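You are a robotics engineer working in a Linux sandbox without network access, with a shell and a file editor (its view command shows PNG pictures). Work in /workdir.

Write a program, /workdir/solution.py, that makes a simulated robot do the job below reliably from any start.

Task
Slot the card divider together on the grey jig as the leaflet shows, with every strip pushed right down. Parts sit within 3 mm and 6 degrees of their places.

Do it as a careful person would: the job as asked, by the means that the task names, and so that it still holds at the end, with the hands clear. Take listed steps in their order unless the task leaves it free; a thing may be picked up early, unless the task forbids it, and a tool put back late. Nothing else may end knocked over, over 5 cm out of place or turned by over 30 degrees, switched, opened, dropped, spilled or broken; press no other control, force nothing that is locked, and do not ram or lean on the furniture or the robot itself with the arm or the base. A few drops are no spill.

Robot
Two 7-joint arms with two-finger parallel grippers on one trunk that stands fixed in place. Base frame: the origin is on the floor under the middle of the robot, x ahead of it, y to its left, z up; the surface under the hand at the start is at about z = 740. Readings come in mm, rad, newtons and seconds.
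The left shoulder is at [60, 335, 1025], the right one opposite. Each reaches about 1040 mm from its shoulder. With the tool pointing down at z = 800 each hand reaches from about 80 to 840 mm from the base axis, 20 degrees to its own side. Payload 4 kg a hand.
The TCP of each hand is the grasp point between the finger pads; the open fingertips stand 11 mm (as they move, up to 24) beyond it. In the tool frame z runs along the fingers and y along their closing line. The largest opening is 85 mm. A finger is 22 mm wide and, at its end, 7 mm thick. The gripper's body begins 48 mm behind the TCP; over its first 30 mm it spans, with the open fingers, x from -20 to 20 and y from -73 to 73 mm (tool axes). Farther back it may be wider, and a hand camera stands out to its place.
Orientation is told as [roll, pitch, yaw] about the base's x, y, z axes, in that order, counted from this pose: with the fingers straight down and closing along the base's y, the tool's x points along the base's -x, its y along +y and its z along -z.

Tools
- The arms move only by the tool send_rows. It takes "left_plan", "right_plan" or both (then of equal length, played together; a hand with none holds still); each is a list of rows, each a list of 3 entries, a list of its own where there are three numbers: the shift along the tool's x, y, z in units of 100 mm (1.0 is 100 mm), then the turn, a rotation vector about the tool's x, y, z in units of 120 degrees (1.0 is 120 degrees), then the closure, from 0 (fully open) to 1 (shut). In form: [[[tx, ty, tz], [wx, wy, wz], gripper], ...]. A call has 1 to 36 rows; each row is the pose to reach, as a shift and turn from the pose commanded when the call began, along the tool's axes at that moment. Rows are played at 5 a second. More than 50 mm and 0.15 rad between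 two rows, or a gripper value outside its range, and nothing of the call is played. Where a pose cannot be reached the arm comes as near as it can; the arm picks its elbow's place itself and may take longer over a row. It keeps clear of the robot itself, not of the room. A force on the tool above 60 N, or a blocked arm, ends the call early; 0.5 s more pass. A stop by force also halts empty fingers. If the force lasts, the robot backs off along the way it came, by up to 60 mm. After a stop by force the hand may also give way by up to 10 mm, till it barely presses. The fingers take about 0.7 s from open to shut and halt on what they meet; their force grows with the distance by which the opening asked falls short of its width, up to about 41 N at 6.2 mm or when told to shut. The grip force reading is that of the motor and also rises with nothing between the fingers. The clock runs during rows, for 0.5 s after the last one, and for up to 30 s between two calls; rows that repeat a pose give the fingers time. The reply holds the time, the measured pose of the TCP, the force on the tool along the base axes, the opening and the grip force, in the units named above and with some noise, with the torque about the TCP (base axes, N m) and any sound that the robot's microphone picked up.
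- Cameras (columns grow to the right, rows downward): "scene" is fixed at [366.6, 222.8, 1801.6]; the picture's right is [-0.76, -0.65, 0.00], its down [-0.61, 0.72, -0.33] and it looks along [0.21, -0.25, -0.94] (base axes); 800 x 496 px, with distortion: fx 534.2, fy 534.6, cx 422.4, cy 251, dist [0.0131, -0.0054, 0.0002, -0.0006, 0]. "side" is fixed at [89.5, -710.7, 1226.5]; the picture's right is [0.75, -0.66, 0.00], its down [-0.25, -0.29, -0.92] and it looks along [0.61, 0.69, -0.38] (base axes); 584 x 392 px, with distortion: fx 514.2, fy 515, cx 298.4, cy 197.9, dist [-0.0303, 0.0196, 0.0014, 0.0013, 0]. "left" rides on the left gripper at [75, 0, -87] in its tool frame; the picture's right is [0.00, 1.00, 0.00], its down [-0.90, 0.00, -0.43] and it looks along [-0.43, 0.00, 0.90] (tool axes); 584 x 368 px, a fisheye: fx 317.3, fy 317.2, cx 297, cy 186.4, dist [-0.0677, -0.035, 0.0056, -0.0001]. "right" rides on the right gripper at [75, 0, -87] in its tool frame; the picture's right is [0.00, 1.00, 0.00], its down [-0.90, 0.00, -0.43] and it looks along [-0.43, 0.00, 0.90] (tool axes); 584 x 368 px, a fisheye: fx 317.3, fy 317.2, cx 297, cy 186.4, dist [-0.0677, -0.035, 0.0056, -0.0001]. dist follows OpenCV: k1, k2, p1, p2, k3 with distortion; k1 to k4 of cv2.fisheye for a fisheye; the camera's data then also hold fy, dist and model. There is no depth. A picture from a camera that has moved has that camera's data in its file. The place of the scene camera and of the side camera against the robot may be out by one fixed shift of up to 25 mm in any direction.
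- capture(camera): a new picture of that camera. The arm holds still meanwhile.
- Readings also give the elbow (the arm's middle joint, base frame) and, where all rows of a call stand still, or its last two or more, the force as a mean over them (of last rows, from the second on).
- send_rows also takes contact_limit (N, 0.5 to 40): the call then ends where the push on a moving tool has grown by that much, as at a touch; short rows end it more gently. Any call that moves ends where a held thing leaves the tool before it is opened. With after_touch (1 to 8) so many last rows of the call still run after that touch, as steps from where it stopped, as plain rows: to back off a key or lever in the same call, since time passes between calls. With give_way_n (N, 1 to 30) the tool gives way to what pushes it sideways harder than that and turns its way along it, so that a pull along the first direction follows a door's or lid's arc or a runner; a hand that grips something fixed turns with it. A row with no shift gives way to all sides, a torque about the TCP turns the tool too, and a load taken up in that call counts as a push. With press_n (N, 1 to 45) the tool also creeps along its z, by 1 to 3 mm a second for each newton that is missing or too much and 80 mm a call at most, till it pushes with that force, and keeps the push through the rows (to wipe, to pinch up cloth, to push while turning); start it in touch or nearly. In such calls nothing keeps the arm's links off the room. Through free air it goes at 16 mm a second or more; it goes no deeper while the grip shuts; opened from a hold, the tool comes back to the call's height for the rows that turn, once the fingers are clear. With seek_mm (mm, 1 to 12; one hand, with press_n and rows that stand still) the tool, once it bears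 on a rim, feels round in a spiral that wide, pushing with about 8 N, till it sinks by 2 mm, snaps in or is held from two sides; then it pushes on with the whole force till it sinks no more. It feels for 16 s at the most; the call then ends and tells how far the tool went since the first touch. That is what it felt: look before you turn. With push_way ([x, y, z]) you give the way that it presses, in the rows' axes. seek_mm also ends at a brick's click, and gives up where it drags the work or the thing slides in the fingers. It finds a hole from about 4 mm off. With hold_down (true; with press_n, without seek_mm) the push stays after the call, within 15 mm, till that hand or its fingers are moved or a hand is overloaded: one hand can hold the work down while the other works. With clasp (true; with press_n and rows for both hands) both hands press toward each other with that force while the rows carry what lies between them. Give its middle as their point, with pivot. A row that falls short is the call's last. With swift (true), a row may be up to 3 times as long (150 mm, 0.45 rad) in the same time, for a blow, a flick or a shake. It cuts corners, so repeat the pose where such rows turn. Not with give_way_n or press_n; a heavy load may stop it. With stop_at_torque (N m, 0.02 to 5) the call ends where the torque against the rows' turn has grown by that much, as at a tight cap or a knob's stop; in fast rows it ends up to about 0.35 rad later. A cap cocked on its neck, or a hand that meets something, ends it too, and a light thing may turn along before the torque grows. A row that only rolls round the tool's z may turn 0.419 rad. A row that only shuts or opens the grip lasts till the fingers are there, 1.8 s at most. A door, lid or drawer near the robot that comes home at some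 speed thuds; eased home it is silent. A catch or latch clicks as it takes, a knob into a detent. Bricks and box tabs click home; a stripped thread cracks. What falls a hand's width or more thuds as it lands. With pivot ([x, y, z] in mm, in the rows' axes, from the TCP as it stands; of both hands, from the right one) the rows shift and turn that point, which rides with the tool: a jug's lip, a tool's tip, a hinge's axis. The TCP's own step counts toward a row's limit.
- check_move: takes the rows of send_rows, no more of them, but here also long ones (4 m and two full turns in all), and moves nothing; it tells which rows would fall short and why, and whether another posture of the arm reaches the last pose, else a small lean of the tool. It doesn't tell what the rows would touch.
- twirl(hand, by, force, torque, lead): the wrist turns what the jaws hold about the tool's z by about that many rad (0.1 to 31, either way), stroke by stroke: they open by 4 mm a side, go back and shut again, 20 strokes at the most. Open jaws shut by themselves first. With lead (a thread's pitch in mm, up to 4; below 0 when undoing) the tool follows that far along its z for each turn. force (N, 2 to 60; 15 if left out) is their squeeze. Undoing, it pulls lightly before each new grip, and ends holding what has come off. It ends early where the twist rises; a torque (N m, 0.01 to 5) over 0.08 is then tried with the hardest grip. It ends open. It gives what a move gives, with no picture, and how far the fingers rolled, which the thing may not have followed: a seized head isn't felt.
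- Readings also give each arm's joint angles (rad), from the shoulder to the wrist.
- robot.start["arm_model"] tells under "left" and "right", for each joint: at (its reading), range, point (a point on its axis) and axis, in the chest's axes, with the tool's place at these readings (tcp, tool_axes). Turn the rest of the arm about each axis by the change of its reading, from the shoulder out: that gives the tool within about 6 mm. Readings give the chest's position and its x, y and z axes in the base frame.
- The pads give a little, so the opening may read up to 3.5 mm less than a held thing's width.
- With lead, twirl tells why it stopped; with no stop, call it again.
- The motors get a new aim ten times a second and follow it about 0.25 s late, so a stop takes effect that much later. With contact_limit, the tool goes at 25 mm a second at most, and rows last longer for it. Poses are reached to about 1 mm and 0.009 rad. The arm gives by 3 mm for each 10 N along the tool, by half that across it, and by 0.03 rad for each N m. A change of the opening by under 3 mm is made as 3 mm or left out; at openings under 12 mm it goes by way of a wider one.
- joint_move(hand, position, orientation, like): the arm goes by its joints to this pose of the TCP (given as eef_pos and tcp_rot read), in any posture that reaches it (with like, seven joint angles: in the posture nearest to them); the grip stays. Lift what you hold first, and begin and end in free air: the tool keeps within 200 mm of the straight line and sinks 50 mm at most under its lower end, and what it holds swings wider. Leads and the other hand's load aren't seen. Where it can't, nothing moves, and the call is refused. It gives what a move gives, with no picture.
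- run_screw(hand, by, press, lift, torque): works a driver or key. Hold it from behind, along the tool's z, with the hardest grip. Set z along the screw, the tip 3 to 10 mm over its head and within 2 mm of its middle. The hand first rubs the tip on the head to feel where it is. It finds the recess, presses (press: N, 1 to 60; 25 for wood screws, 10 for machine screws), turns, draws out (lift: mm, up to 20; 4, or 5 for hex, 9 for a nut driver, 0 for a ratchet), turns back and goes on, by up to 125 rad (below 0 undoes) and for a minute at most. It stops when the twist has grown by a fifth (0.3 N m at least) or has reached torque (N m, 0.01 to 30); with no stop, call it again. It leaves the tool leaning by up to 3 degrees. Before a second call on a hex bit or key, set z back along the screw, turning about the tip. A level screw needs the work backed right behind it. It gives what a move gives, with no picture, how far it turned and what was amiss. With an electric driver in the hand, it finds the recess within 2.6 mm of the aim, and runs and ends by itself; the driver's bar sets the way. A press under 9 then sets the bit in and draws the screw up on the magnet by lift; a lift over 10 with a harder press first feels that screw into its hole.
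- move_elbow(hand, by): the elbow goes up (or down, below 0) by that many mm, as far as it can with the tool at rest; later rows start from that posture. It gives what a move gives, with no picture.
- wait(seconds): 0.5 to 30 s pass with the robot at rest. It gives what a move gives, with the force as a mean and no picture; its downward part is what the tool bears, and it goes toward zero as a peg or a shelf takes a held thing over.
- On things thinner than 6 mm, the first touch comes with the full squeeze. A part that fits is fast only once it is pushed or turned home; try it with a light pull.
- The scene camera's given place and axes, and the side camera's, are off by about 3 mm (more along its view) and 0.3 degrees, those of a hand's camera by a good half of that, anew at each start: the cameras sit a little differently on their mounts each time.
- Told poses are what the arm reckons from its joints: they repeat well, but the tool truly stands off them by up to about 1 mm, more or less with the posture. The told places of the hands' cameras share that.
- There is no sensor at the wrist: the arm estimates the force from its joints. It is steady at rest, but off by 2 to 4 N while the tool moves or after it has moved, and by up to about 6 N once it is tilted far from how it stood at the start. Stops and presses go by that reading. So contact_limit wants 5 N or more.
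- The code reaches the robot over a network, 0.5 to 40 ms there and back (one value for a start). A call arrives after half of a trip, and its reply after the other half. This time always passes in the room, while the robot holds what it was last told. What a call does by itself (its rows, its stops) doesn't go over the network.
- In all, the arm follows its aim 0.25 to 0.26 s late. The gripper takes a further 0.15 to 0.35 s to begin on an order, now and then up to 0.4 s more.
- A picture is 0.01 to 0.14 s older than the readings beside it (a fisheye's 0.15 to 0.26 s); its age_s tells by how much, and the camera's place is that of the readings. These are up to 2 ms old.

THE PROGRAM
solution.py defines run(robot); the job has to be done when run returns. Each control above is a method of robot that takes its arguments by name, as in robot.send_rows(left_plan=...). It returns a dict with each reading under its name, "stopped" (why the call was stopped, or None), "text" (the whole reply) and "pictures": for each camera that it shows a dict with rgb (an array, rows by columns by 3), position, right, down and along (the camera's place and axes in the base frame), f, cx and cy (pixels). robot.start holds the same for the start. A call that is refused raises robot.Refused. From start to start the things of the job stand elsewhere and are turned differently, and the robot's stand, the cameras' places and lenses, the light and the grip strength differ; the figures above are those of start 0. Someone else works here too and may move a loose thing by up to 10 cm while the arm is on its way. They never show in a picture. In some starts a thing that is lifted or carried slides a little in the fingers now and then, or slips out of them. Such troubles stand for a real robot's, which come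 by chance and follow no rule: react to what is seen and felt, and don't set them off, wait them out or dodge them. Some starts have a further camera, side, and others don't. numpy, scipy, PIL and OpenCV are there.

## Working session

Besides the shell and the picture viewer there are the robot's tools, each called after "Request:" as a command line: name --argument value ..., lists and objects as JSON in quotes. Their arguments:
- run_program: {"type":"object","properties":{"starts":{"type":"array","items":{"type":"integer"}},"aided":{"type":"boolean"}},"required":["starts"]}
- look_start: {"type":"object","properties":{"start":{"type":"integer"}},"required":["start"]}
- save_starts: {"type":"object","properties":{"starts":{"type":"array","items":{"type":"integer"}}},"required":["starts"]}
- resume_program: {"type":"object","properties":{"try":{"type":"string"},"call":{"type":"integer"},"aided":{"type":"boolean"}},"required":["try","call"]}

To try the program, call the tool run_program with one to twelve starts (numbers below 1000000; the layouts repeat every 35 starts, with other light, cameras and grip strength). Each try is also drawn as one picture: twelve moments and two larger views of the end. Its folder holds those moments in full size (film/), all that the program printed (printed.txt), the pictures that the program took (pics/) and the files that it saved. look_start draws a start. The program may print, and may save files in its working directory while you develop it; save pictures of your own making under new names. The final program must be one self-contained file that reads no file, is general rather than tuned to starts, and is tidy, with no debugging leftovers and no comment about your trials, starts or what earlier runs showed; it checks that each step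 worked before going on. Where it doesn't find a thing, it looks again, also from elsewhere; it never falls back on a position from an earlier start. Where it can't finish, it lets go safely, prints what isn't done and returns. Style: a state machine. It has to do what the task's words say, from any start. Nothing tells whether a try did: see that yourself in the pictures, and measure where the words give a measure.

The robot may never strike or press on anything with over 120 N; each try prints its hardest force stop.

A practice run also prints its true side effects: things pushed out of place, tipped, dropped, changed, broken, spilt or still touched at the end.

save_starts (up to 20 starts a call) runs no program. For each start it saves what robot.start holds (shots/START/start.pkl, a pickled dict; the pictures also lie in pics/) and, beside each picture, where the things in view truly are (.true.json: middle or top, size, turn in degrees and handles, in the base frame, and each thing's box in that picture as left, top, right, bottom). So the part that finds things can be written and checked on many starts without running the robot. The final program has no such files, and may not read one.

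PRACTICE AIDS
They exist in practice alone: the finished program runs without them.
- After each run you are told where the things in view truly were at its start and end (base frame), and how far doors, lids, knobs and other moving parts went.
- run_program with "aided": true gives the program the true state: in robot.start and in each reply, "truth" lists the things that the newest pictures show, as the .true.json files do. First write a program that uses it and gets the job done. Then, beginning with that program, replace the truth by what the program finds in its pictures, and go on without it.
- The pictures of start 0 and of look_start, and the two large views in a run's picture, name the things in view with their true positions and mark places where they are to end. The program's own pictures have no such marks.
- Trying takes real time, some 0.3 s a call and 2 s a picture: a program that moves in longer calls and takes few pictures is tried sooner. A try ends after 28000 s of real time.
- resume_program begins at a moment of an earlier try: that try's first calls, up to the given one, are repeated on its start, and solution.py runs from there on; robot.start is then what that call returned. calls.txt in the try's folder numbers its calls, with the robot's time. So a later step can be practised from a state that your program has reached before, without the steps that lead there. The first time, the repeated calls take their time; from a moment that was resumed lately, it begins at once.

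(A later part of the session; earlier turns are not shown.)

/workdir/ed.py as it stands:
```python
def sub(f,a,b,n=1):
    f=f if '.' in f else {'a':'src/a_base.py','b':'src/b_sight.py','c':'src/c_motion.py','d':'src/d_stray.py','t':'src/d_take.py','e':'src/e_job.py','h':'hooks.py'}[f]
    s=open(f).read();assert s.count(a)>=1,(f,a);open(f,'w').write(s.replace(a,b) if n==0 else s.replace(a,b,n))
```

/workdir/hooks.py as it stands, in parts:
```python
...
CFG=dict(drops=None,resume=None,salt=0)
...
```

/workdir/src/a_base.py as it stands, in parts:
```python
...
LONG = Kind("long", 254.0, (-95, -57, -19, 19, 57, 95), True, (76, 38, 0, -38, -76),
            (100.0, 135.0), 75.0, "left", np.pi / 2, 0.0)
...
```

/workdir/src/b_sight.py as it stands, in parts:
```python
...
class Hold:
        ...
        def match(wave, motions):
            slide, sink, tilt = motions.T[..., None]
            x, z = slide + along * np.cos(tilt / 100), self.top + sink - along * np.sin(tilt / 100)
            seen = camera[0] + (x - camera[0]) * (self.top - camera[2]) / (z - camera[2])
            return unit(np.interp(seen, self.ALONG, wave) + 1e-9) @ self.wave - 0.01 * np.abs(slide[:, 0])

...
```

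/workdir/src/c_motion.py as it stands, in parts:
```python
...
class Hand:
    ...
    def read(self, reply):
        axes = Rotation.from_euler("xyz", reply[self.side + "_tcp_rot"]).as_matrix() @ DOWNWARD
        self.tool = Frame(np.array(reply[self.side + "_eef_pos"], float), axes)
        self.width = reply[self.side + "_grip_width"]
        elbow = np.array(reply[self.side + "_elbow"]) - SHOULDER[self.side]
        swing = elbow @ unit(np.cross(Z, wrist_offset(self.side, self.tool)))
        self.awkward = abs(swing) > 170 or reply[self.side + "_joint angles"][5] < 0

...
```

Request:
run_program --starts '[353,360,364]' --aided true

```text
start 353: the program crashed; ended at 1240 s after 515 calls; force stops 0; side effects: dv short1 is still touched; picture: runs/026_start353/film.png
truly, at the start (base frame, mm): divider jig middle [728.0, 66.0, 763.0], turned -90.0 degrees; long divider strip middle [662.0, 395.0, 781.0], turned -91.0 degrees; long divider strip middle [700.0, 395.0, 781.0], turned -91.0 degrees; long divider strip middle [738.0, 394.0, 781.0], turned -91.0 degrees; long divider strip middle [776.0, 393.0, 781.0], turned -91.0 degrees; long divider strip middle [814.0, 392.0, 781.0], turned -91.0 degrees; short divider strip middle [633.0, -225.0, 781.0], turned -90.0 degrees; short divider strip middle [671.0, -225.0, 781.0], turned -90.0 degrees; short divider strip middle [709.0, -225.0, 781.0], turned -90.0 degrees; short divider strip middle [747.0, -225.0, 781.0], turned -90.0 degrees; short divider strip middle [785.0, -225.0, 781.0], turned -90.0 degrees; short divider strip middle [823.0, -225.0, 781.0], turned -90.0 degrees; short strip stand middle [728.0, -225.0, 755.0], turned -90.0 degrees
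truly, at the end (base frame, mm): divider jig middle [504.0, 65.0, 763.0], turned -90.0 degrees; long divider strip middle [596.0, 395.0, 781.0], turned -91.0 degrees; long divider strip middle [634.0, 395.0, 781.0], turned -91.0 degrees; long divider strip middle [672.0, 395.0, 781.0], turned -91.0 degrees; long divider strip middle [710.0, 394.0, 781.0], turned -91.0 degrees; long divider strip middle [748.0, 394.0, 781.0], turned -91.0 degrees; short divider strip middle [503.0, 158.0, 848.0], turned 0.0 degrees; short divider strip middle [585.0, -225.0, 781.0], turned -90.0 degrees; short divider strip middle [623.0, -225.0, 781.0], turned -90.0 degrees; short divider strip middle [661.0, -225.0, 781.0], turned -90.0 degrees; short divider strip middle [699.0, -225.0, 781.0], turned -90.0 degrees; short divider strip middle [737.0, -224.0, 781.0], turned -90.0 degrees; long strip stand middle [672.0, 395.0, 755.0], turned -91.0 degrees; short strip stand middle [642.0, -225.0, 755.0], turned -90.0 degrees; divider leaflet middle [969.0, 113.0, 873.0], turned -91.0 degrees
solution.py:1356: RuntimeWarning: invalid value encountered in arccos
  a=S.axes;return '%s yaw %.1f pitch %.1f up %.1f'%(S.origin.round(1),np.degrees(S.yaw),np.degrees(np.arcsin(a[2,1])),np.degrees(np.arccos(a[2,2])))
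Traceback (most recent call last):
  File "solution.py", line 1438, in run
    pickle.dump(_shots,open('shots.pkl','wb'));pickle.dump(_snaps,open('snaps.pkl','wb'))
                                               ~~~~~~~~~~~^^^^^^^^^^^^^^^^^^^^^^^^^^^^^^^
_pickle.PicklingError: Can't pickle <class '<run_path>.Hand'>: import of module '<run_path>' failed

start 360: the program ran to its end; ended at 2139 s after 825 calls; force stops 0; side effects: none; picture: runs/026_start360/film.png
truly, at the start (base frame, mm): divider jig middle [728.0, -134.0, 763.0], turned -90.0 degrees; long divider strip middle [646.0, 195.0, 781.0], turned -94.0 degrees; long divider strip middle [684.0, 193.0, 781.0], turned -94.0 degrees; long divider strip middle [721.0, 190.0, 781.0], turned -94.0 degrees; long divider strip middle [759.0, 187.0, 781.0], turned -94.0 degrees; long divider strip middle [797.0, 184.0, 781.0], turned -94.0 degrees; short divider strip middle [633.0, -425.0, 781.0], turned -90.0 degrees; short divider strip middle [671.0, -425.0, 781.0], turned -90.0 degrees; short divider strip middle [709.0, -425.0, 781.0], turned -90.0 degrees; short divider strip middle [747.0, -425.0, 781.0], turned -90.0 degrees; short divider strip middle [785.0, -425.0, 781.0], turned -90.0 degrees; short divider strip middle [823.0, -425.0, 781.0], turned -90.0 degrees; short strip stand middle [728.0, -425.0, 755.0], turned -90.0 degrees
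truly, at the end (base frame, mm): divider jig middle [725.0, -136.0, 763.0], turned -90.0 degrees; long divider strip middle [416.0, 110.0, 741.0], turned 47.0 degrees; long divider strip middle [683.0, 190.0, 781.0], turned -94.0 degrees; long divider strip middle [721.0, 188.0, 781.0], turned -94.0 degrees; long divider strip middle [759.0, 185.0, 781.0], turned -94.0 degrees; long divider strip middle [797.0, 182.0, 781.0], turned -94.0 degrees; short divider strip middle [633.0, -425.0, 781.0], turned -90.0 degrees; short divider strip middle [671.0, -425.0, 781.0], turned -90.0 degrees; short divider strip middle [709.0, -425.0, 781.0], turned -90.0 degrees; short divider strip middle [747.0, -425.0, 781.0], turned -90.0 degrees; short divider strip middle [785.0, -425.0, 781.0], turned -90.0 degrees; short divider strip middle [823.0, -425.0, 781.0], turned -90.0 degrees; short strip stand middle [728.0, -425.0, 755.0], turned -90.0 degrees
The step SEARCH cannot be done: it keeps failing.
Not done: 11 strips are not in their places.

start 364: the program crashed; ended at 991 s after 423 calls; force stops 0; side effects: dv short1 is still touched; picture: runs/026_start364/film.png
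truly, at the start (base frame, mm): divider jig middle [628.0, -134.0, 763.0], turned -90.0 degrees; long divider strip middle [541.0, 207.0, 781.0], turned -89.0 degrees; long divider strip middle [579.0, 208.0, 781.0], turned -89.0 degrees; long divider strip middle [617.0, 208.0, 781.0], turned -89.0 degrees; long divider strip middle [655.0, 209.0, 781.0], turned -89.0 degrees; long divider strip middle [693.0, 210.0, 781.0], turned -89.0 degrees; short divider strip middle [533.0, -425.0, 781.0], turned -90.0 degrees; short divider strip middle [571.0, -425.0, 781.0], turned -90.0 degrees; short divider strip middle [609.0, -425.0, 781.0], turned -90.0 degrees; short divider strip middle [647.0, -425.0, 781.0], turned -90.0 degrees; short divider strip middle [685.0, -425.0, 781.0], turned -90.0 degrees; short divider strip middle [723.0, -425.0, 781.0], turned -90.0 degrees; short strip stand middle [628.0, -425.0, 755.0], turned -90.0 degrees; long strip stand middle [617.0, 208.0, 755.0], turned -89.0 degrees
truly, at the end (base frame, mm): divider jig middle [448.0, -119.0, 763.0], turned -89.0 degrees; long divider strip middle [540.0, 204.0, 781.0], turned -89.0 degrees; long divider strip middle [578.0, 206.0, 781.0], turned -89.0 degrees; long divider strip middle [616.0, 207.0, 781.0], turned -89.0 degrees; long divider strip middle [654.0, 208.0, 781.0], turned -89.0 degrees; long divider strip middle [692.0, 209.0, 781.0], turned -89.0 degrees; short divider strip middle [447.0, -25.0, 848.0], turned -179.0 degrees; short divider strip middle [567.0, -425.0, 781.0], turned -90.0 degrees; short divider strip middle [605.0, -425.0, 781.0], turned -90.0 degrees; short divider strip middle [643.0, -425.0, 781.0], turned -90.0 degrees; short divider strip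 middle [681.0, -425.0, 781.0], turned -90.0 degrees; short divider strip middle [719.0, -424.0, 781.0], turned -90.0 degrees; long strip stand middle [616.0, 207.0, 755.0], turned -89.0 degrees; divider leaflet middle [877.0, -68.0, 873.0], turned -89.0 degrees
Traceback (most recent call last):
  File "solution.py", line 1438, in run
    pickle.dump(_shots,open('shots.pkl','wb'));pickle.dump(_snaps,open('snaps.pkl','wb'))
                                               ~~~~~~~~~~~^^^^^^^^^^^^^^^^^^^^^^^^^^^^^^^
_pickle.PicklingError: Can't pickle <class '<run_path>.Hand'>: import of module '<run_path>' failed
```

```bash
cd /workdir && cat > lg.sh <<'E'
#!/bin/sh
# lg.sh <run prefix>: the unusual parts of the logs, one line a state
for d in /workdir/runs/$1*; do echo "== $(basename $d)"; python /workdir/lg.py $d/log.txt $2; done
E
cat > lg.py <<'E'
import sys,re
L=open(sys.argv[1]).read().split('\n');S=[]
for l in L:
    if re.match(r'[A-Z_]{4,} n=|END|plan|Traceback',l): S.append([l])
    elif S: S[-1].append(l)
full=len(sys.argv)>2
usual=('SURVEY','CALIBRATE','NEXT_STRIP','PICK','CARRY','INSERT','PRESS')
for i,s in enumerate(S):
    name=s[0].split()[0];nxt=S[i+1][0].split()[0] if i+1<len(S) else ''
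    body=' ; '.join(re.sub(r'\s+',' ',l.strip()) for l in s[1:] if l.strip())
    odd=name not in usual or (nxt not in usual+('DRAW_JIG_NEAR','PUT_BACK')) or 'stop' in body or 'FORCED' in body or (name=='INSERT' and nxt!='PRESS')
    if not(odd or full): continue
    if name in('SEARCH','PUT_BACK'): body=re.sub(r'locate #\d+ \([^)]*\) (0\.[4-9]\d)[^;]*z \[740.0, 7(70|86).0\]( ; )?','',body)
    if name=='SLIDE_OUT':
        ls=re.findall(r'locate #\d+ \([^)]*\) [-\d.]+[^;]*',body)
        if len(ls)==2: body=body.replace(min(ls,key=lambda x:float(x.split(') ')[1].split()[0])),'',1)
    body=re.sub(r'\.0\b','',body).replace('the force on the tool changed by as much as','touch').replace('array','').replace('hand out of reach, approached as far as','UNREACH').replace('locate ','')
    if name=='END': s[0]=s[0].split(' shift')[0]
    print(re.sub(r' cpu=\d+','',s[0]),body[:420] if name!='Traceback' else body[-600:])
E
chmod +x lg.sh; ./lg.sh 026
```

```text
== 026_start353
plan {0: ['flat'], 5: ['flat']} 
DRAW_JIG_NEAR n=0 t=66 
DRAW_JIG_NEAR n=0 t=105 
CARRY n=0 t=163 FORCED FLAT
SEARCH n=0 t=171 strip #14-18 2.00 [440.6 457.7 742.5] yaw 126.7 pitch 0.3 up 89.7 | true [441, 457, 741] yaw 126 tilt 90 z [740, 743]
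SLIDE_OUT n=0 t=198 corner #19 (354.2 639 740 | 135.00) guess (346.7 633.7 740 | 135.00) ; #20 (440.5 458.1 744 | 126.63) 0.75 true [441, 457, 741] yaw 126 tilt 90 z [740, 743] ; 
SLIDE_OUT n=0 t=224 ; #21 (465.7 377.8 744 | 151.52) 0.00 true [454, 387, 741] yaw 128 tilt 90 z [740, 743]
SEARCH n=0 t=230 strip #24-28 1.95 [454.5 387.5 742.6] yaw 127.8 pitch 0.2 up 88.8 | true [454, 387, 741] yaw 128 tilt 90 z [740, 743]
SLIDE_OUT n=0 t=257 #29 (453.5 387.1 743.5 | 127.96) 0.76 true [454, 387, 741] yaw 128 tilt 90 z [740, 743] ; ; drag [0. 0. 0.] [-32. 38. 0.]
SLIDE_OUT n=0 t=283 [unw l] #30 (426.6 418.9 743 | 127.84) 0.76 true [427, 419, 741] yaw 128 tilt 90 z [740, 743] ; ; stop l the held thing left the tool; the commanded at [427.3 418. 751.4] goal [426.57 418.93 752.9 ] F [1.4 0.5 2.7] w 82.8
SLIDE_OUT n=0 t=308 ; #31 (353.3 339.6 752.5 | 156.13) 0.00 true [427, 419, 741] yaw 128 tilt 90 z [740, 743]
SEARCH n=0 t=312 [unw l] strip #34-38 1.97 [426.6 419. 742.8] yaw -52.3 pitch 0.1 up 90.1 | true [427, 419, 741] yaw 128 tilt 90 z [740, 743]
SLIDE_OUT n=0 t=348 #39 (426.6 418.8 743 | -52.22) 0.76 true [427, 419, 741] yaw 128 tilt 90 z [740, 743] ; ; stop l the held thing left the tool; the commanded at [425.6 419. 751.6] goal [426.62 418.8 754. ] F [1.2 1.7 0.4] w 82.8
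SLIDE_OUT n=0 t=368 ; #40 (358.5 328.6 740.5 | -30.69) 0.00 true [427, 419, 741] yaw 128 tilt 90 z [740, 743]
SEARCH n=0 t=372 strip #43-47 1.97 [426.7 418.9 742.5] yaw 127.8 pitch 0.3 up 90.8 | true [427, 419, 741] yaw 128 tilt 90 z [740, 743]
SLIDE_OUT n=0 t=400 #48 (426.5 419.2 742 | 127.77) 0.74 true [427, 419, 741] yaw 128 tilt 90 z [740, 743] ; ; stop l the held thing left the tool; the commanded at [427.3 418.6 751.6] goal [426.54 419.23 753.6 ] F [0.6 1.3 1.6] w 82.3
SLIDE_OUT n=0 t=422 ; #49 (356.1 336.4 739.5 | 165.29) 0.00 true [427, 419, 741] yaw 128 tilt 90 z [740, 743]
SEARCH n=0 t=427 strip #52-56 1.97 [427.3 419.3 742.9] yaw 127.7 pitch 0.5 up 90.6 | true [427, 419, 741] yaw 128 tilt 90 z [740, 743]
SLIDE_OUT n=0 t=454 #57 (426.4 419.1 743 | 127.91) 0.75 true [427, 419, 741] yaw 128 tilt 90 z [740, 743] ; ; stop l the held thing left the tool; the commanded at [426. 419.8 752.3] goal [426.43 419.09 753.2 ] F [0.8 1. 0.6] w 82.3
SLIDE_OUT n=0 t=475 ; #58 (362.8 327.6 752.8 | 153.61) 0.00 true [427, 419, 741] yaw 128 tilt 90 z [740, 743]
SEARCH n=0 t=479 [unw l] strip #61-65 1.97 [426.6 418.8 743. ] yaw -52.2 pitch 0.1 up 91.2 | true [427, 419, 741] yaw 128 tilt 90 z [740, 743]
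SLIDE_OUT n=0 t=516 #66 (426.9 418.8 743 | -52.30) 0.75 true [427, 419, 741] yaw 128 tilt 90 z [740, 743] ; ; stop l the held thing left the tool; the commanded at [426.8 420.2 751.6] goal [426.85 418.76 754.3 ] F [1.3 1.4 3.4] w 82.3
SLIDE_OUT n=0 t=537 ; #67 (361.3 325.4 743.8 | -34.35) 0.00 true [427, 419, 741] yaw 128 tilt 90 z [740, 743]
SEARCH n=0 t=542 [unw l] strip #70-74 1.97 [426.8 419.1 742.6] yaw 127.7 pitch 0.2 up 89.7 | true [427, 419, 741] yaw 128 tilt 90 z [740, 743]
SLIDE_OUT n=0 t=581 #75 (426.4 419 743 | 127.64) 0.76 true [427, 419, 741] yaw 128 tilt 90 z [740, 743] ; ; stop l the held thing left the tool; the commanded at [426.1 418.6 751.6] goal [426.35 418.99 752.4 ] F [2.1 1.7 1.8] w 82.3
SLIDE_OUT n=0 t=602 ; #76 (340.4 331.1 733.2 | 155.11) 0.00 true [427, 419, 741] yaw 128 tilt 90 z [740, 743]
SEARCH n=0 t=606 [unw l] strip #79-83 1.97 [426.4 418.7 742.9] yaw 127.8 pitch -0.3 up 90.8 | true [427, 419, 741] yaw 128 tilt 90 z [740, 743]
SLIDE_OUT n=0 t=643 #84 (426.4 419 743 | 127.96) 0.75 true [427, 419, 741] yaw 128 tilt 90 z [740, 743] ; 
SLIDE_OUT n=0 t=668 #85 (427.1 425.7 743 | -169.16) 0.76 true [428, 426, 741] yaw 191 tilt 90 z [740, 743] ; 
SLIDE_OUT n=0 t=688 #86 (421.9 429.4 743 | -105.51) 0.75 true [423, 429, 741] yaw 254 tilt 90 z [740, 743] ; 
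SLIDE_OUT n=0 t=702 #87 (421.6 429.4 741.5 | -90.79) 0.73 true [422, 429, 741] yaw 269 tilt 90 z [740, 743] ; ; drag [ 0. 34. 0.] [-21. 205. 0.]
SLIDE_OUT n=0 t=730 #88 (403.7 619.3 741.5 | -85.99) 0.73 true [404, 620, 741] yaw -86 tilt 90 z [740, 743] ; ; drag [0. 0. 0.] [-3. 15. 0.]
SLIDE_OUT n=0 t=745 #89 (401.1 633.2 741.5 | -86.35) 0.72 true [402, 633, 741] yaw -87 tilt 90 z [740, 743] ; 
TAKE n=0 t=750 pinch (([ 5., -59., 38.]), 'op 24', 'tilt', ([-58., -39., 0.]), 'head 213')
SET_DOWN n=0 t=769 lowered dz 1.5
INSERT n=0 t=815 
SET_DOWN n=0 t=815 lowered dz 0.2
PICK n=5 t=849 [unw r]CARRY n=5 t=870 cpu=170 ; FORCED FLAT
SEARCH n=5 t=877 [unw r] strip #99-103 1.82 [ 376.3 -282.2 740.8] yaw -96.9 pitch -0.4 up 90 | true [377, -282, 741] yaw 263 tilt 90 z [740, 743]
SLIDE_OUT n=5 t=914 corner #104 (359.3 -462.2 740 | -132.85) guess (337 -465.4 740 | -135.00) ; #105 (376.6 -282.4 744 | -97.04) 0.68 true [377, -282, 741] yaw 263 tilt 90 z [740, 743] ; ; drag [-0. 0. 0.] [ 29. -174. 0.]
SLIDE_OUT n=5 t=950 #106 (405.3 -444.2 743.5 | -97.81) 0.70 true [406, -444, 741] yaw 263 tilt 90 z [740, 743] ; ; drag [-0. 0. 0.] [ 1. -12. 0.]
SLIDE_OUT n=5 t=968 [unw r] #107 (406.8 -454.8 741.5 | -97.73) 0.68 true [407, -454, 741] yaw 263 tilt 90 z [740, 743] ; 
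TAKE n=5 t=979 pinch (([ -5., -61., 39.]), 'op 24', 'tilt', ([69., -9., 0.]), 'head 172')
SET_DOWN n=5 t=999 lowered dz 0.5
NEXT_STRIP n=5 t=1021 #108 (503.5 64.2 739.8 | 0.15) 0.60 true [504, 65, 763] yaw 0 tilt 0 z [740, 786] ; slide 0 0.65 (548.4 -226.6 781 | 0.30) true [548, -226, 781] yaw 180 tilt 0 z [746, 816] ; slide 0 0.61 (548.4 -226.6 781 | 0.30) true [548, -226, 781] yaw 180 tilt 0 z [746, 816]
SEARCH n=5 t=1032 0.69 0.73 0.62 0.62 0.70 strip #112-116 0.69 [ 548. -225.6 781. ] yaw 0.1 pitch 0 up nan | true [548, -226, 781] yaw 180 tilt 0 z [746, 816]
NEXT_STRIP n=5 t=1062 #117 (503.4 63.9 739.2 | 0.21) 0.58 true [504, 65, 763] yaw 0 tilt 0 z [740, 786] ; slide -1 0.52 (548 -226.5 781 | 0.09) true [548, -226, 781] yaw 180 tilt 0 z [746, 816] ; slide -1 0.47 (548 -226.5 781 | 0.09) true [548, -226, 781] yaw 180 tilt 0 z [746, 816]
SEARCH n=5 t=1072 [unw r] 0.77 0.72 0.62 0.62 0.69 strip #121-125 0.69 [ 548. -225.5 781. ] yaw 0.1 pitch 0 up nan | true [548, -226, 781] yaw 180 tilt 0 z [746, 816]
NEXT_STRIP n=5 t=1108 #126 (503.6 63.9 739.8 | 0.29) 0.57 true [504, 65, 763] yaw 0 tilt 0 z [740, 786] ; slide -0.8 0.73 (548 -226.2 781 | 0.09) true [548, -226, 781] yaw 180 tilt 0 z [746, 816] ; slide -0.8 0.69 (548 -226.2 781 | 0.09) true [548, -226, 781] yaw 180 tilt 0 z [746, 816]
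SEARCH n=5 t=1117 [unw r] 0.80 0.73 0.60 0.62 0.71 strip #130-134 0.71 [ 548. -225.5 781. ] yaw 0.1 pitch 0 up nan | true [548, -226, 781] yaw 180 tilt 0 z [746, 816]
NEXT_STRIP n=5 t=1154 #135 (503.3 64.8 739.8 | 0.26) 0.61 true [504, 65, 763] yaw 0 tilt 0 z [740, 786] ; slide 0 0.71 (548 -225.5 781 | 0.09) true [548, -226, 781] yaw 180 tilt 0 z [746, 816] ; slide 0 0.69 (548 -225.5 781 | 0.09) true [548, -226, 781] yaw 180 tilt 0 z [746, 816]
SEARCH n=5 t=1163 [unw r] 0.45 0.63 0.41 0.49 0.77 strip #139-143 0.54 [ 548.5 -227. 779.2] yaw 0 pitch -0 up 0.9 | true [548, -226, 781] yaw 180 tilt 0 z [746, 816]
INSERT n=5 t=1240 
END todo 6 t 1240.2 
== 026_start360
plan {0: ['flat'], 5: ['flat']} 
DRAW_JIG_NEAR n=0 t=62 
DRAW_JIG_NEAR n=0 t=112 
DRAW_JIG_NEAR n=0 t=152 
CARRY n=0 t=201 FORCED FLAT
SEARCH n=0 t=211 strip #17-21 1.24 [413.4 97.2 754.3] yaw 138.1 pitch 4.3 up 92.2 | true [413, 97, 753] yaw 138 tilt 94 z [740, 767]
TAKE n=0 t=239 pinch None ; drag [-0. 0. -0.] [ -4. 122. 0.] ; stop l touch at [412.7 97.2 780. ] goal [413.37 97.2 768.55] F [-1.8 -0.9 3.1] w 0
SEARCH n=0 t=265 strip #24-28 1.27 [413.4 97.4 753.4] yaw 138 pitch 4.5 up 95.2 | true [414, 97, 753] yaw 138 tilt 94 z [740, 767]
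TAKE n=0 t=293 pinch None ; drag [ -0. -34. -0.] [ -4. 122. 0.] ; stop l touch at [436.8 123.3 776.9] goal [435.97 122.53 764.96] F [-2.4 -0.8 1.2] w 0
SEARCH n=0 t=322 strip #31-35 1.28 [413.6 98.7 754.4] yaw 138.1 pitch 4.6 up 94.2 | true [414, 98, 753] yaw 138 tilt 94 z [740, 767]
TAKE n=0 t=348 pinch None ; drag [-0. 0. -0.] [ -5. 121. 0.] ; stop l touch at [413.7 97.3 780. ] goal [413.59 98.71 768.65] F [-2.8 -0.4 3.1] w 0
SEARCH n=0 t=376 strip #38-42 1.26 [414.2 98.9 753.5] yaw 137.9 pitch 4.5 up 95 | true [414, 98, 753] yaw 138 tilt 94 z [740, 767]
TAKE n=0 t=405 pinch None ; drag [-0. 34. -0.] [ -5. 121. 0.] ; stop l touch at [391.3 74.3 780.4] goal [391.61 73.85 770.39] F [-2.7 -0.2 4.3] w 0
SEARCH n=0 t=430 strip #45-49 1.27 [414.3 99.1 753.7] yaw 137.9 pitch 4.6 up 94.2 | true [414, 98, 753] yaw 138 tilt 94 z [740, 767]
TAKE n=0 t=457 pinch None ; drag [ -0. -34. -0.] [ -5. 121. 0.] ; stop l touch at [437.4 123.3 776.8] goal [436.97 124.14 765.24] F [-1. -0.1 3.4] w 0
SEARCH n=0 t=485 strip #52-56 1.27 [413.9 100.4 754.1] yaw 137.9 pitch 4.5 up 94.4 | true [414, 99, 753] yaw 138 tilt 94 z [740, 767]
TAKE n=0 t=512 pinch None ; drag [ -0. -68. -0.] [ -5. 120. 0.] ; stop l touch at [458.5 150.9 773.3] goal [459.19 150.48 762.93] F [-1.6 0.3 3.9] w 0
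SEARCH n=0 t=541 strip #59-63 1.21 [413.8 102.3 753.7] yaw 137.8 pitch 4.5 up 94.3 | true [413, 101, 753] yaw 138 tilt 94 z [740, 767]
TAKE n=0 t=568 pinch None ; drag [-0. 0. -0.] [ -5. 118. 0.] ; stop l touch at [414.8 103.2 779.7] goal [413.78 102.29 767.96] F [-1.3 -2.2 1.8] w 0
SEARCH n=0 t=595 [unw l] strip #66-70 1.27 [413.7 102.4 753.8] yaw 137.6 pitch 4.5 up 94.9 | true [413, 101, 753] yaw 138 tilt 94 z [740, 766]
TAKE n=0 t=629 pinch None ; drag [ -0. -34. -0.] [ -5. 118. 0.] ; stop l touch at [436.1 127.5 777.1] goal [436.43 127.37 765.41] F [-2.3 -0.6 1.6] w 0
SEARCH n=0 t=655 [unw l] strip #73-77 1.24 [414. 102.9 753.1] yaw 137.6 pitch 4.5 up 94.1 | true [414, 102, 753] yaw 138 tilt 94 z [740, 766]
TAKE n=0 t=689 pinch None ; drag [-0. 0. -0.] [ -5. 118. 0.] ; stop l touch at [414.4 102.5 779.6] goal [414.02 102.89 767.38] F [-1.5 -1.4 3.2] w 0
SEARCH n=0 t=717 [unw l] strip #80-84 1.28 [413.8 103.2 753.8] yaw 137.5 pitch 4.3 up 94.5 | true [414, 102, 753] yaw 138 tilt 94 z [740, 766]
TAKE n=0 t=752 pinch None ; drag [-0. 0. -0.] [ -5. 118. 0.] ; stop l touch at [414.2 102.6 779.6] goal [413.84 103.17 768.03] F [-3.7 -0.3 2.2] w 0
SEARCH n=0 t=778 [unw l] strip #87-91 1.27 [413.9 103.6 753.5] yaw 137.4 pitch 4.2 up 94.7 | true [414, 103, 753] yaw 138 tilt 94 z [740, 766]
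TAKE n=0 t=813 pinch None ; drag [-0. 0. -0.] [ -5. 117. 0.] ; stop l touch at [413.6 103.4 779.4] goal [413.95 103.61 767.75] F [-1.4 -0.5 2. ] w 0
SEARCH n=0 t=839 [unw l] strip #94-98 1.28 [414.4 103.8 753.6] yaw 137.3 pitch 4.2 up 94.1 | true [414, 103, 753] yaw 137 tilt 94 z [740, 766]
TAKE n=0 t=874 pinch None ; drag [-0. 0. -0.] [ -5. 117. 0.] ; stop l touch at [414.5 103.6 779.5] goal [414.42 103.82 767.83] F [-1.7 -0.4 2.6] w 0
SEARCH n=0 t=900 [unw l] strip #101-105 1.23 [414.3 104. 753.9] yaw 137.2 pitch 4 up 94.6 | true [414, 103, 753] yaw 137 tilt 94 z [740, 766]
TAKE n=0 t=933 pinch None ; drag [-0. 0. -0.] [ -5. 117. 0.] ; stop l touch at [414.7 103.7 779.6] goal [414.26 104.01 768.14] F [-0.9 -0.2 3.5] w 0
SEARCH n=0 t=962 [unw l] strip #108-112 1.28 [414.8 104.8 753.8] yaw 137.3 pitch 4.3 up 94.8 | true [415, 104, 753] yaw 137 tilt 94 z [740, 766]
TAKE n=0 t=997 pinch None ; drag [-0. 0. -0.] [ -6. 116. 0.] ; stop l touch at [415.2 104.3 779.4] goal [414.79 104.8 768.04] F [-2.4 -1.1 2.8] w 0
SEARCH n=0 t=1026 [unw l] strip #115-119 1.28 [414.7 105.2 753.6] yaw 137.2 pitch 4.2 up 94.3 | true [415, 104, 753] yaw 137 tilt 94 z [740, 766]
TAKE n=0 t=1060 pinch None ; drag [ -0. -34. -0.] [ -6. 116. 0.] ; stop l touch at [437.6 130.2 776.1] goal [437.67 130. 765.39] F [-2.7 0.2 1.9] w 0
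SEARCH n=0 t=1088 [unw l] strip #122-126 1.27 [414.6 105.9 753.6] yaw 137.3 pitch 4.4 up 95 | true [415, 105, 753] yaw 137 tilt 94 z [740, 766]
TAKE n=0 t=1122 pinch None ; drag [-0. 34. -0.] [ -5. 115. 0.] ; stop l touch at [391.8 81. 781.8] goal [391.63 81.11 770.49] F [-1.9 -0.8 2.3] w 0
SEARCH n=0 t=1151 [unw l] strip #129-133 1.28 [414.9 106.2 753. ] yaw 137.3 pitch 4.4 up 94.5 | true [415, 106, 753] yaw 137 tilt 94 z [740, 766]
TAKE n=0 t=1185 pinch None ; drag [ -0. -34. -0.] [ -6. 114. 0.] ; stop l touch at [438.1 131.2 776.1] goal [437.74 131.06 764.64] F [-1.7 0.3 3.2] w 0
SEARCH n=0 t=1214 [unw l] strip #136-140 1.27 [415. 107.7 753.6] yaw 137.4 pitch 4.4 up 95.3 | true [415, 106, 753] yaw 137 tilt 94 z [740, 766]
TAKE n=0 t=1247 pinch None ; drag [-0. 0. -0.] [ -6. 113. 0.] ; stop l touch at [414.3 108. 778.8] goal [414.96 107.72 767.84] F [-1.6 -0.9 4.8] w 0
SEARCH n=0 t=1272 [unw l] strip #143-147 1.28 [414.5 107.7 753.2] yaw 138 pitch -0.1 up 107.4 | true [415, 107, 752] yaw 138 tilt 108 z [740, 765]
TAKE n=0 t=1307 pinch None ; drag [-0. -0. -0.] [ -6. 113. 0.] ; stop l touch at [415.2 106.9 779.1] goal [414.48 107.74 767.46] F [-1.4 -0.5 2.9] w 0
SEARCH n=0 t=1331 [unw l] strip #150-154 1.26 [414.1 107.4 753.6] yaw -41.9 pitch 0.2 up 107 | true [415, 107, 752] yaw 138 tilt 108 z [740, 765]
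TAKE n=0 t=1364 pinch None ; drag [ 0. 34. -0.] [ -5. 113. 0.] ; stop l touch at [436.6 133.3 776.7] goal [436.73 132.6 767.92] F [-1.2 -0.5 2.9] w 0
SEARCH n=0 t=1387 [unw l] strip #157-161 1.27 [414.7 108.1 753.2] yaw 137.9 pitch 0 up 107.9 | true [415, 107, 752] yaw 138 tilt 108 z [740, 765]
TAKE n=0 t=1421 pinch None ; drag [-0. 0. -0.] [ -6. 113. 0.] ; stop l touch at [414.6 108.1 778.7] goal [414.66 108.08 767.46] F [-1.9 -0.1 2.5] w 0
SEARCH n=0 t=1445 [unw l] strip #164-168 1.27 [414.6 108.5 753.7] yaw 137.9 pitch 0.1 up 107 | true [415, 108, 752] yaw 138 tilt 108 z [740, 765]
TAKE n=0 t=1480 pinch None ; drag [-0. 0. -0.] [ -5. 112. 0.] ; stop l touch at [414.7 108.6 779.3] goal [414.61 108.49 767.95] F [-1.6 -0.7 1.6] w 0
SEARCH n=0 t=1505 [unw l] strip #171-175 1.28 [415.4 109.2 752.4] yaw 137.8 pitch 0.2 up 108.1 | true [415, 108, 752] yaw 138 tilt 108 z [740, 765]
TAKE n=0 t=1539 pinch None ; drag [-0. 0. -0.] [ -6. 111. 0.] ; stop l touch at [415.9 108.7 779. ] goal [415.39 109.2 766.59] F [-1.9 -0.5 2.7] w 0
SEARCH n=0 t=1562 [unw l] strip #178-182 1.27 [415.3 109.4 752.9] yaw -42.2 pitch 0.1 up 108 | true [415, 108, 752] yaw 138 tilt 108 z [740, 765]
TAKE n=0 t=1596 pinch None ; drag [ 0. -34. -0.] [ -6. 112. 0.] ; stop l touch at [392.5 83.8 779. ] goal [392.51 84.29 767.1 ] F [-2.8 0.3 4.1] w 0
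SEARCH n=0 t=1618 [unw l] strip #185-189 1.27 [415.2 109.7 753. ] yaw -42.1 pitch 0.2 up 107.5 | true [415, 109, 752] yaw 138 tilt 108 z [740, 765]
TAKE n=0 t=1652 pinch None ; drag [ 0. -34. -0.] [ -6. 111. 0.] ; stop l touch at [392.8 84.9 779. ] goal [392.53 84.6 767.08] F [-1.9 -0.3 4.2] w 0
SEARCH n=0 t=1675 [unw l] strip #192-196 1.28 [415.5 109.9 752.9] yaw -42.1 pitch 0.1 up 106.8 | true [415, 109, 752] yaw 138 tilt 108 z [740, 765]
TAKE n=0 t=1708 pinch None ; drag [ 0. 0. -0.] [ -6. 111. 0.] ; stop l touch at [416.5 109.5 779. ] goal [415.49 109.9 767.17] F [-1.7 -0.1 2.6] w 0
SEARCH n=0 t=1731 [unw l] strip #199-203 1.27 [415.1 109.9 753.3] yaw 138 pitch 0.1 up 107.6 | true [416, 109, 752] yaw 138 tilt 108 z [740, 765]
TAKE n=0 t=1764 pinch None ; drag [-0. 0. -0.] [ -6. 111. 0.] ; stop l touch at [415.3 110.2 778.7] goal [415.1 109.9 767.5] F [-1.8 -1.6 3.5] w 0
SEARCH n=0 t=1789 [unw l] strip #206-210 1.27 [416.1 110.3 752.8] yaw 137.8 pitch 0.1 up 106.6 | true [416, 109, 752] yaw 138 tilt 108 z [740, 765]
TAKE n=0 t=1823 pinch None ; drag [-0. 0. -0.] [ -7. 111. 0.] ; stop l touch at [416.4 110.3 778.8] goal [416.1 110.32 767.02] F [-1.7 -0.1 3.1] w 0
SEARCH n=0 t=1847 [unw l] strip #213-217 1.26 [415.6 110.4 753. ] yaw 138 pitch 0.2 up 106.7 | true [416, 110, 752] yaw 138 tilt 108 z [740, 765]
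TAKE n=0 t=1881 pinch None ; drag [ -0. -34. -0.] [ -7. 110. 0.] ; stop l touch at [438.4 135.2 776.1] goal [438.31 135.53 767.18] F [-1.8 1.3 2.4] w 0
SEARCH n=0 t=1906 [unw l] strip #220-224 1.26 [416.3 111.1 752.9] yaw 137.3 pitch 3.7 up 95 | true [416, 110, 753] yaw 137 tilt 94 z [740, 765]
TAKE n=0 t=1939 pinch None ; drag [-0. 0. -0.] [ -7. 110. 0.] ; stop l touch at [416. 110.6 778.7] goal [416.33 111.07 767.13] F [-0.5 -1.4 2.8] w 0
GIVE_UP n=0 t=1963 
PUT_BACK n=0 t=1970 [unw l] 
PUT_BACK n=0 t=1988 
PUT_BACK n=0 t=2030 #231 (724.8 -133.1 740.2 | 1.30) 0.00 true [686, -135, 763] yaw 2 tilt 0 z [740, 786] ; 
PUT_BACK n=0 t=2073 
PUT_BACK n=0 t=2115 
END todo 11 t 2138.6 
== 026_start364
plan {0: ['flat'], 5: ['flat']} 
DRAW_JIG_NEAR n=0 t=67 
DRAW_JIG_NEAR n=0 t=105 stop r touch at [ 437.5 -283.9 806.4] goal [ 437.62 -284.33 796.24] F [ 0.4 -0.3 -0.1] w 0 ; stop l touch at [439.1 24.7 809.8] goal [439.17 24.66 796.24] F [ 0.4 -0.7 0.9] w 0
DRAW_JIG_NEAR n=0 t=133 stop r the arm was blocked; the commanded pose is n at [ 396. -270.1 793.5] goal [ 396.27 -256.43 796.24] F [-1.2 -2.2 -2.3] w 0 ; stop l the arm was blocked; the commanded pose is n at [401.2 31. 792.5] goal [395.21 -13.43 796.24] F [0.8 0. 0.4] w 0
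CARRY n=0 t=178 FORCED FLAT
SEARCH n=0 t=183 [unw l] 0.85 0.08 0.08 0.22 0.21 strip #15-19 1.04 [401.8 182.7 742. ] yaw -167.3 pitch -0.1 up 89.5 | true [402, 184, 741] yaw 13 tilt 90 z [740, 743]
SLIDE_OUT n=0 t=220 corner #20 (250 435 740 | 135.72) guess (226.7 447.7 740 | 135.00) ; [unw l] #21 (401.6 183.4 745 | -167.36) 0.77 true [402, 184, 741] yaw 13 tilt 90 z [740, 743] ; ; drag [-0. 0. 0.] [-35. 54. 0.]
SLIDE_OUT n=0 t=258 #22 (371.2 231.8 745 | -167.52) 0.77 true [372, 232, 741] yaw 12 tilt 90 z [740, 743] ; ; stop l the held thing left the tool; the commanded at [370.5 230.6 752. ] goal [371.17 231.78 753.7 ] F [ 1.3 -1.2 1.2] w 82.5
SLIDE_OUT n=0 t=273 ; #23 (340.8 121.8 730.2 | 138.87) 0.00 true [372, 232, 741] yaw 12 tilt 90 z [740, 743]
SEARCH n=0 t=278 strip #26-30 0.94 [371.6 230.6 742.1] yaw -167.5 pitch -0.1 up 90 | true [372, 232, 741] yaw 12 tilt 90 z [740, 743]
SLIDE_OUT n=0 t=306 #31 (371.5 231.5 744.5 | -167.52) 0.78 true [372, 232, 741] yaw 12 tilt 90 z [740, 743] ; 
SLIDE_OUT n=0 t=332 #32 (374.3 235.7 743.5 | 129.01) 0.77 true [375, 236, 741] yaw -51 tilt 90 z [740, 743] ; ; stop l the held thing left the tool; the commanded at [374.7 235.2 751.7] goal [374.32 235.69 754.4 ] F [1.5 0.9 0.1] w 82.5
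SLIDE_OUT n=0 t=345 #33 (374.8 236.1 745 | 129.03) 0.77 true [375, 236, 741] yaw -51 tilt 90 z [740, 743] ; ; stop l the held thing left the tool; the commanded at [373.9 235.9 753.9] goal [374.84 236.1 754.2 ] F [0.6 0.8 5. ] w 77.1
SLIDE_OUT n=0 t=359 #34 (374.4 235.8 744 | 129.18) 0.77 true [375, 236, 741] yaw -51 tilt 90 z [740, 743] ; ; stop l the held thing left the tool; the commanded at [374. 235.6 751.6] goal [374.35 235.85 754.1 ] F [ 2.1 -0.3 1.8] w 83.2
SLIDE_OUT n=0 t=373 #35 (374.2 235.9 744 | 128.89) 0.78 true [375, 236, 741] yaw -51 tilt 90 z [740, 743] ; ; stop l the held thing left the tool; the commanded at [374.9 235.7 751.8] goal [374.18 235.92 753.1 ] F [ 1.5 -0.2 1.4] w 82.8
SLIDE_OUT n=0 t=388 #36 (374.3 235.8 744 | 129.05) 0.79 true [375, 236, 741] yaw -51 tilt 90 z [740, 743] ; ; stop l the held thing left the tool; the commanded at [374.2 235.7 751.9] goal [374.31 235.85 753.5 ] F [ 1.2 -0.6 2. ] w 82.8
SLIDE_OUT n=0 t=402 #37 (374.3 236.1 744.5 | 128.93) 0.77 true [375, 236, 741] yaw -51 tilt 90 z [740, 743] ; ; stop l the held thing left the tool; the commanded at [372.9 236.3 752.1] goal [374.34 236.1 753. ] F [-0.2 -0.3 2.3] w 82.5
SLIDE_OUT n=0 t=417 #38 (372.8 238.2 744.5 | 131.07) 0.77 true [373, 238, 741] yaw -49 tilt 90 z [740, 743] ; ; stop l the held thing left the tool; the commanded at [373.9 237.7 753.1] goal [372.81 238.15 754.3 ] F [ 1.6 0.1 -0.2] w 82.5
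SLIDE_OUT n=0 t=432 #39 (372.6 238 745 | 131.00) 0.77 true [373, 238, 741] yaw -49 tilt 90 z [740, 743] ; ; stop l the held thing left the tool; the commanded at [373.2 237.5 754.9] goal [372.64 238.02 751.9 ] F [ 0.1 -1. 1.4] w 82.5
SLIDE_OUT n=0 t=446 #40 (372.7 237.8 744.5 | 131.07) 0.77 true [373, 238, 741] yaw -49 tilt 90 z [740, 743] ; ; stop l the held thing left the tool; the commanded at [373.4 237.2 751.8] goal [372.72 237.83 754. ] F [ 0.7 -0.7 4.2] w 83.2
SLIDE_OUT n=0 t=460 #41 (373.5 238.6 744.5 | 125.11) 0.78 true [374, 239, 741] yaw -55 tilt 90 z [740, 743] ; ; stop l the held thing left the tool; the commanded at [373.2 237.8 751.8] goal [373.5 238.65 752.1 ] F [ 1.4 -1.1 1.4] w 82.5
SLIDE_OUT n=0 t=475 #42 (373.4 238.7 744.5 | 125.08) 0.77 true [374, 239, 741] yaw -55 tilt 90 z [740, 743] ; ; stop l the held thing left the tool; the commanded at [372.1 239.4 751.8] goal [373.37 238.67 754. ] F [2.1 0.1 2.8] w 82.5
SLIDE_OUT n=0 t=489 #43 (373 238.6 744 | 125.11) 0.77 true [374, 239, 741] yaw -55 tilt 90 z [740, 743] ; 
SLIDE_OUT n=0 t=506 #44 (378.6 240.4 744.5 | 96.04) 0.78 true [379, 241, 741] yaw -84 tilt 90 z [740, 743] ; ; drag [-0. 0. 0.] [-82. 191. 0.]
SLIDE_OUT n=0 t=533 #45 (302.3 421.4 745 | 92.76) 0.69 true [303, 421, 741] yaw -87 tilt 90 z [740, 743] ; 
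TAKE n=0 t=536 pinch (([-5., 76., 39.]), 'op 24', 'tilt', ([-70., -3., 0.]), 'head 183') ; [unw l]SET_DOWN n=0 t=569 cpu=102 ; lowered dz -0.7
INSERT n=0 t=613 
SET_DOWN n=0 t=613 lowered dz 0.1
CARRY n=5 t=655 FORCED FLAT
SEARCH n=5 t=663 strip #55-59 1.33 [ 373.2 -388. 742.7] yaw -128.3 pitch -0.2 up 90.8 | true [374, -387, 741] yaw 232 tilt 90 z [740, 743]
SLIDE_OUT n=5 t=689 corner #60 (258.9 -662.4 740 | -132.14) guess (236.6 -665.5 740 | -135.00) ; #61 (373.2 -386.8 743.5 | -128.54) 0.75 true [374, -387, 741] yaw 232 tilt 90 z [740, 743] ; ; stop r the held thing left the tool; the commanded at [ 372.4 -386.3 751.3] goal [ 373.22 -386.81 754.7 ] F [ 0.5 -0.5 1.6] w 84
SLIDE_OUT n=5 t=712 #62 (372.6 -387 744.5 | -128.35) 0.74 true [374, -387, 741] yaw 232 tilt 90 z [740, 743] ; ; stop r the held thing left the tool; the commanded at [ 373.6 -385.5 752.1] goal [ 372.63 -387.02 752.8 ] F [-0.7 -0.6 0.3] w 82.8
SLIDE_OUT n=5 t=726 #63 (372.8 -387.2 743.5 | -128.23) 0.75 true [374, -387, 741] yaw 232 tilt 90 z [740, 743] ; ; stop r the held thing left the tool; the commanded at [ 371.9 -387.8 752.2] goal [ 372.81 -387.21 754.7 ] F [-1.2 -0.7 0.7] w 82.5
SLIDE_OUT n=5 t=740 #64 (373 -386.9 743.2 | -128.27) 0.75 true [374, -387, 741] yaw 232 tilt 90 z [740, 743] ; 
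SLIDE_OUT n=5 t=755 #65 (374.9 -387.3 745 | -87.82) 0.76 true [374, -386, 741] yaw -88 tilt 90 z [740, 743] ; ; drag [-0. 0. 0.] [ -70. -268. 0.]
SLIDE_OUT n=5 t=787 #66 (312.6 -635.9 743.5 | -88.54) 0.72 true [313, -636, 741] yaw -88 tilt 90 z [740, 743] ; ; drag [-0. 0. 0.] [ -7. -20. 0.]
SLIDE_OUT n=5 t=800 #67 (305.8 -654 744.8 | -88.78) 0.70 true [307, -653, 741] yaw -89 tilt 90 z [740, 743] ; 
TAKE n=5 t=803 pinch (([ -9., -61., 33.]), 'op 33', 'tilt', ([50., 1., 0.]), 'head 181')
SET_DOWN n=5 t=822 lowered dz 0.7
NEXT_STRIP n=5 t=841 #68 (446.6 -119.6 739.8 | 0.82) 0.58 true [448, -119, 763] yaw 1 tilt 0 z [740, 786] ; slide 1.9 0.46 (529.8 -423.6 781 | 0.07) true [530, -423, 781] yaw 0 tilt 0 z [746, 816] ; slide 1.9 0.41 (529.8 -423.6 781 | 0.07) true [530, -423, 781] yaw 0 tilt 0 z [746, 816]
SEARCH n=5 t=852 [unw r] 0.76 0.78 0.59 0.60 0.78 strip #72-76 0.76 [ 529. -424.5 781. ] yaw 0.1 pitch 0 up 0 | true [530, -423, 781] yaw 0 tilt 0 z [746, 816]
NEXT_STRIP n=5 t=889 #77 (447.2 -119.4 739.8 | 0.72) 0.61 true [448, -119, 763] yaw 1 tilt 0 z [740, 786] ; slide 1.7 0.69 (529 -423.7 781 | 0.07) true [530, -423, 781] yaw 0 tilt 0 z [746, 816] ; slide 1.7 0.66 (529 -423.7 781 | 0.07) true [530, -423, 781] yaw 0 tilt 0 z [746, 816]
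SEARCH n=5 t=899 0.78 0.77 0.59 0.58 0.81 strip #81-85 0.77 [ 529. -421.5 781. ] yaw 0.1 pitch 0 up 0 | true [530, -423, 781] yaw 0 tilt 0 z [746, 816]
NEXT_STRIP n=5 t=929 #86 (447 -119.5 739.8 | 0.72) 0.61 true [448, -119, 763] yaw 1 tilt 0 z [740, 786] ; slide 1.5 0.75 (529 -424 781 | 0.07) true [530, -423, 781] yaw 0 tilt 0 z [746, 816] ; slide 1 0.71 (529 -424.5 781 | 0.07) true [530, -423, 781] yaw 0 tilt 0 z [746, 816]
SEARCH n=5 t=939 0.78 0.75 0.60 0.59 0.79 strip #90-94 0.75 [ 528.6 -422.2 781. ] yaw 0.3 pitch 0 up 0 | true [530, -423, 781] yaw 0 tilt 0 z [746, 816]
INSERT n=5 t=991 
END todo 6 t 991.3 
```

```bash
cd /workdir
for s in 353 360 364; do echo == $s; awk '/^PICK/{exit} /^DRAW/{p=1} p' runs/026_start$s/log.txt | cut -c1-125 | sed 's/ tilt 0 z.*//' | grep -v slide; done; python dump.py 026_start360 3 1 17 18 19 20 21 >/dev/null; ls v | head; cat dump.py
```

```text
== 353
DRAW_JIG_NEAR n=0 t=66 cpu=12
NEXT_STRIP n=0 t=93 cpu=12
    locate #8 (502.1 74.6 740.0 | 0.80) 0.00 true [585.0, 74.0, 763.0] yaw -2.0
    locate #8 (584.3 74.2 740.2 | -2.09) 0.62 true [585.0, 74.0, 763.0] yaw -2.0
DRAW_JIG_NEAR n=0 t=105 cpu=13
NEXT_STRIP n=0 t=130 cpu=13
    locate #9 (503.7 64.3 740.2 | 0.43) 0.65 true [504.0, 65.0, 763.0] yaw 0.0
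 [unw l]    locate #10 (736.8 394.8 740.0 | -1.00) 0.73 true [738.0, 394.0, 755.0] yaw -1.0
== 360
DRAW_JIG_NEAR n=0 t=62 cpu=11
NEXT_STRIP n=0 t=89 cpu=11
    locate #8 (477.8 -131.4 744.0 | -2.07) 0.00 true [648.0, -136.0, 763.0] yaw 0.0
    locate #8 (559.8 -117.0 744.0 | -23.35) 0.00 true [648.0, -136.0, 763.0] yaw 0.0
    locate #9 (647.5 -134.1 740.2 | 0.61) 0.54 true [648.0, -136.0, 763.0] yaw 0.0
    locate #10 (647.8 -135.8 740.5 | 0.25) 0.60 true [648.0, -136.0, 763.0] yaw 0.0
DRAW_JIG_NEAR n=0 t=112 cpu=16
NEXT_STRIP n=0 t=141 cpu=16
    locate #11 (471.9 -128.9 739.5 | -0.53) 0.00 true [510.0, -129.0, 763.0] yaw 0.0
    locate #11 (509.5 -129.2 740.8 | -0.57) 0.60 true [510.0, -129.0, 763.0] yaw 0.0
DRAW_JIG_NEAR n=0 t=152 cpu=18
NEXT_STRIP n=0 t=176 cpu=18
    locate #12 (478.2 -127.1 739.8 | -0.62) 0.60 true [478.0, -127.0, 763.0] yaw 0.0
    locate #13 (720.9 188.9 740.0 | -4.18) 0.70 true [721.0, 190.0, 755.0] yaw -4.0
== 364
DRAW_JIG_NEAR n=0 t=67 cpu=11
NEXT_STRIP n=0 t=94 cpu=11
    locate #8 (453.2 -129.5 741.5 | -1.59) 0.00 true [488.0, -130.0, 763.0] yaw 0.0
    locate #8 (488.4 -130.1 741.8 | -0.29) 0.61 true [488.0, -130.0, 763.0] yaw 0.0
DRAW_JIG_NEAR n=0 t=105 cpu=13
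    stop r  the force on the tool changed by as much as  at [ 437.5 -283.9  806.4] goal [ 437.62 -284.33  796.24] F [ 0.4 -0.
    stop l  the force on the tool changed by as much as  at [439.1  24.7 809.8] goal [439.17  24.66 796.24] F [ 0.4 -0.7  0.9
NEXT_STRIP n=0 t=122 cpu=13
    locate #9 (492.7 -133.7 735.8 | 0.48) 0.00 true [446.0, -96.0, 763.0] yaw 1.0
    locate #9 (445.7 -97.4 740.2 | 0.77) 0.58 true [446.0, -96.0, 763.0] yaw 1.0
DRAW_JIG_NEAR n=0 t=133 cpu=15
    stop r  the arm was blocked; the commanded pose is n at [ 396.  -270.1  793.5] goal [ 396.27 -256.43  796.24] F [-1.2 -2.
    stop l  the arm was blocked; the commanded pose is n at [401.2  31.  792.5] goal [395.21 -13.43 796.24] F [0.8 0.  0.4] w
NEXT_STRIP n=0 t=155 cpu=15
    locate #10 (448.3 -119.5 741.2 | 0.90) 0.60 true [448.0, -119.0, 763.0] yaw 1.0
    locate #11 (618.1 208.4 741.0 | 1.35) 0.75 true [617.0, 208.0, 755.0] yaw 1.0
L0a.png
L0b.png
L1a.png
L1b.png
L2b.png
L3b.png
L4b.png
Lend.png
S0a.png
S0b.png
import sys,pickle,cv2,numpy as np
def sheet(ims,out,cols,scale=1.0):
    ims=[cv2.resize(i,None,fx=scale,fy=scale,interpolation=cv2.INTER_CUBIC if scale>1 else cv2.INTER_AREA) for i in ims]
    h=max(i.shape[0] for i in ims);w=max(i.shape[1] for i in ims);rows=(len(ims)+cols-1)//cols
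    M=np.zeros((rows*h,cols*w,3),np.uint8)
    for k,i in enumerate(ims):
        if i.ndim==2: i=np.dstack([i]*3)
        M[k//cols*h:k//cols*h+i.shape[0],k%cols*w:k%cols*w+i.shape[1]]=i[...,::-1]
    cv2.imwrite(out,M)
if __name__=='__main__':
    s=pickle.load(open(sys.argv[1]+'/shots.pkl','rb'))
    if len(sys.argv)==2: print([(i,x['tag'],x['side'][0],x.get('n')) for i,x in enumerate(s)])
    else: sheet([s[int(i)]['pic']['rgb'] for i in sys.argv[4:]],'v/a.png',int(sys.argv[2]),float(sys.argv[3]))Traceback (most recent call last):
  File "/workdir/dump.py", line 11, in <module>
    s=pickle.load(open(sys.argv[1]+'/shots.pkl','rb'))
                  ~~~~^^^^^^^^^^^^^^^^^^^^^^^^^^^^^^^
FileNotFoundError: [Errno 2] No such file or directory: '026_start360/shots.pkl'
```

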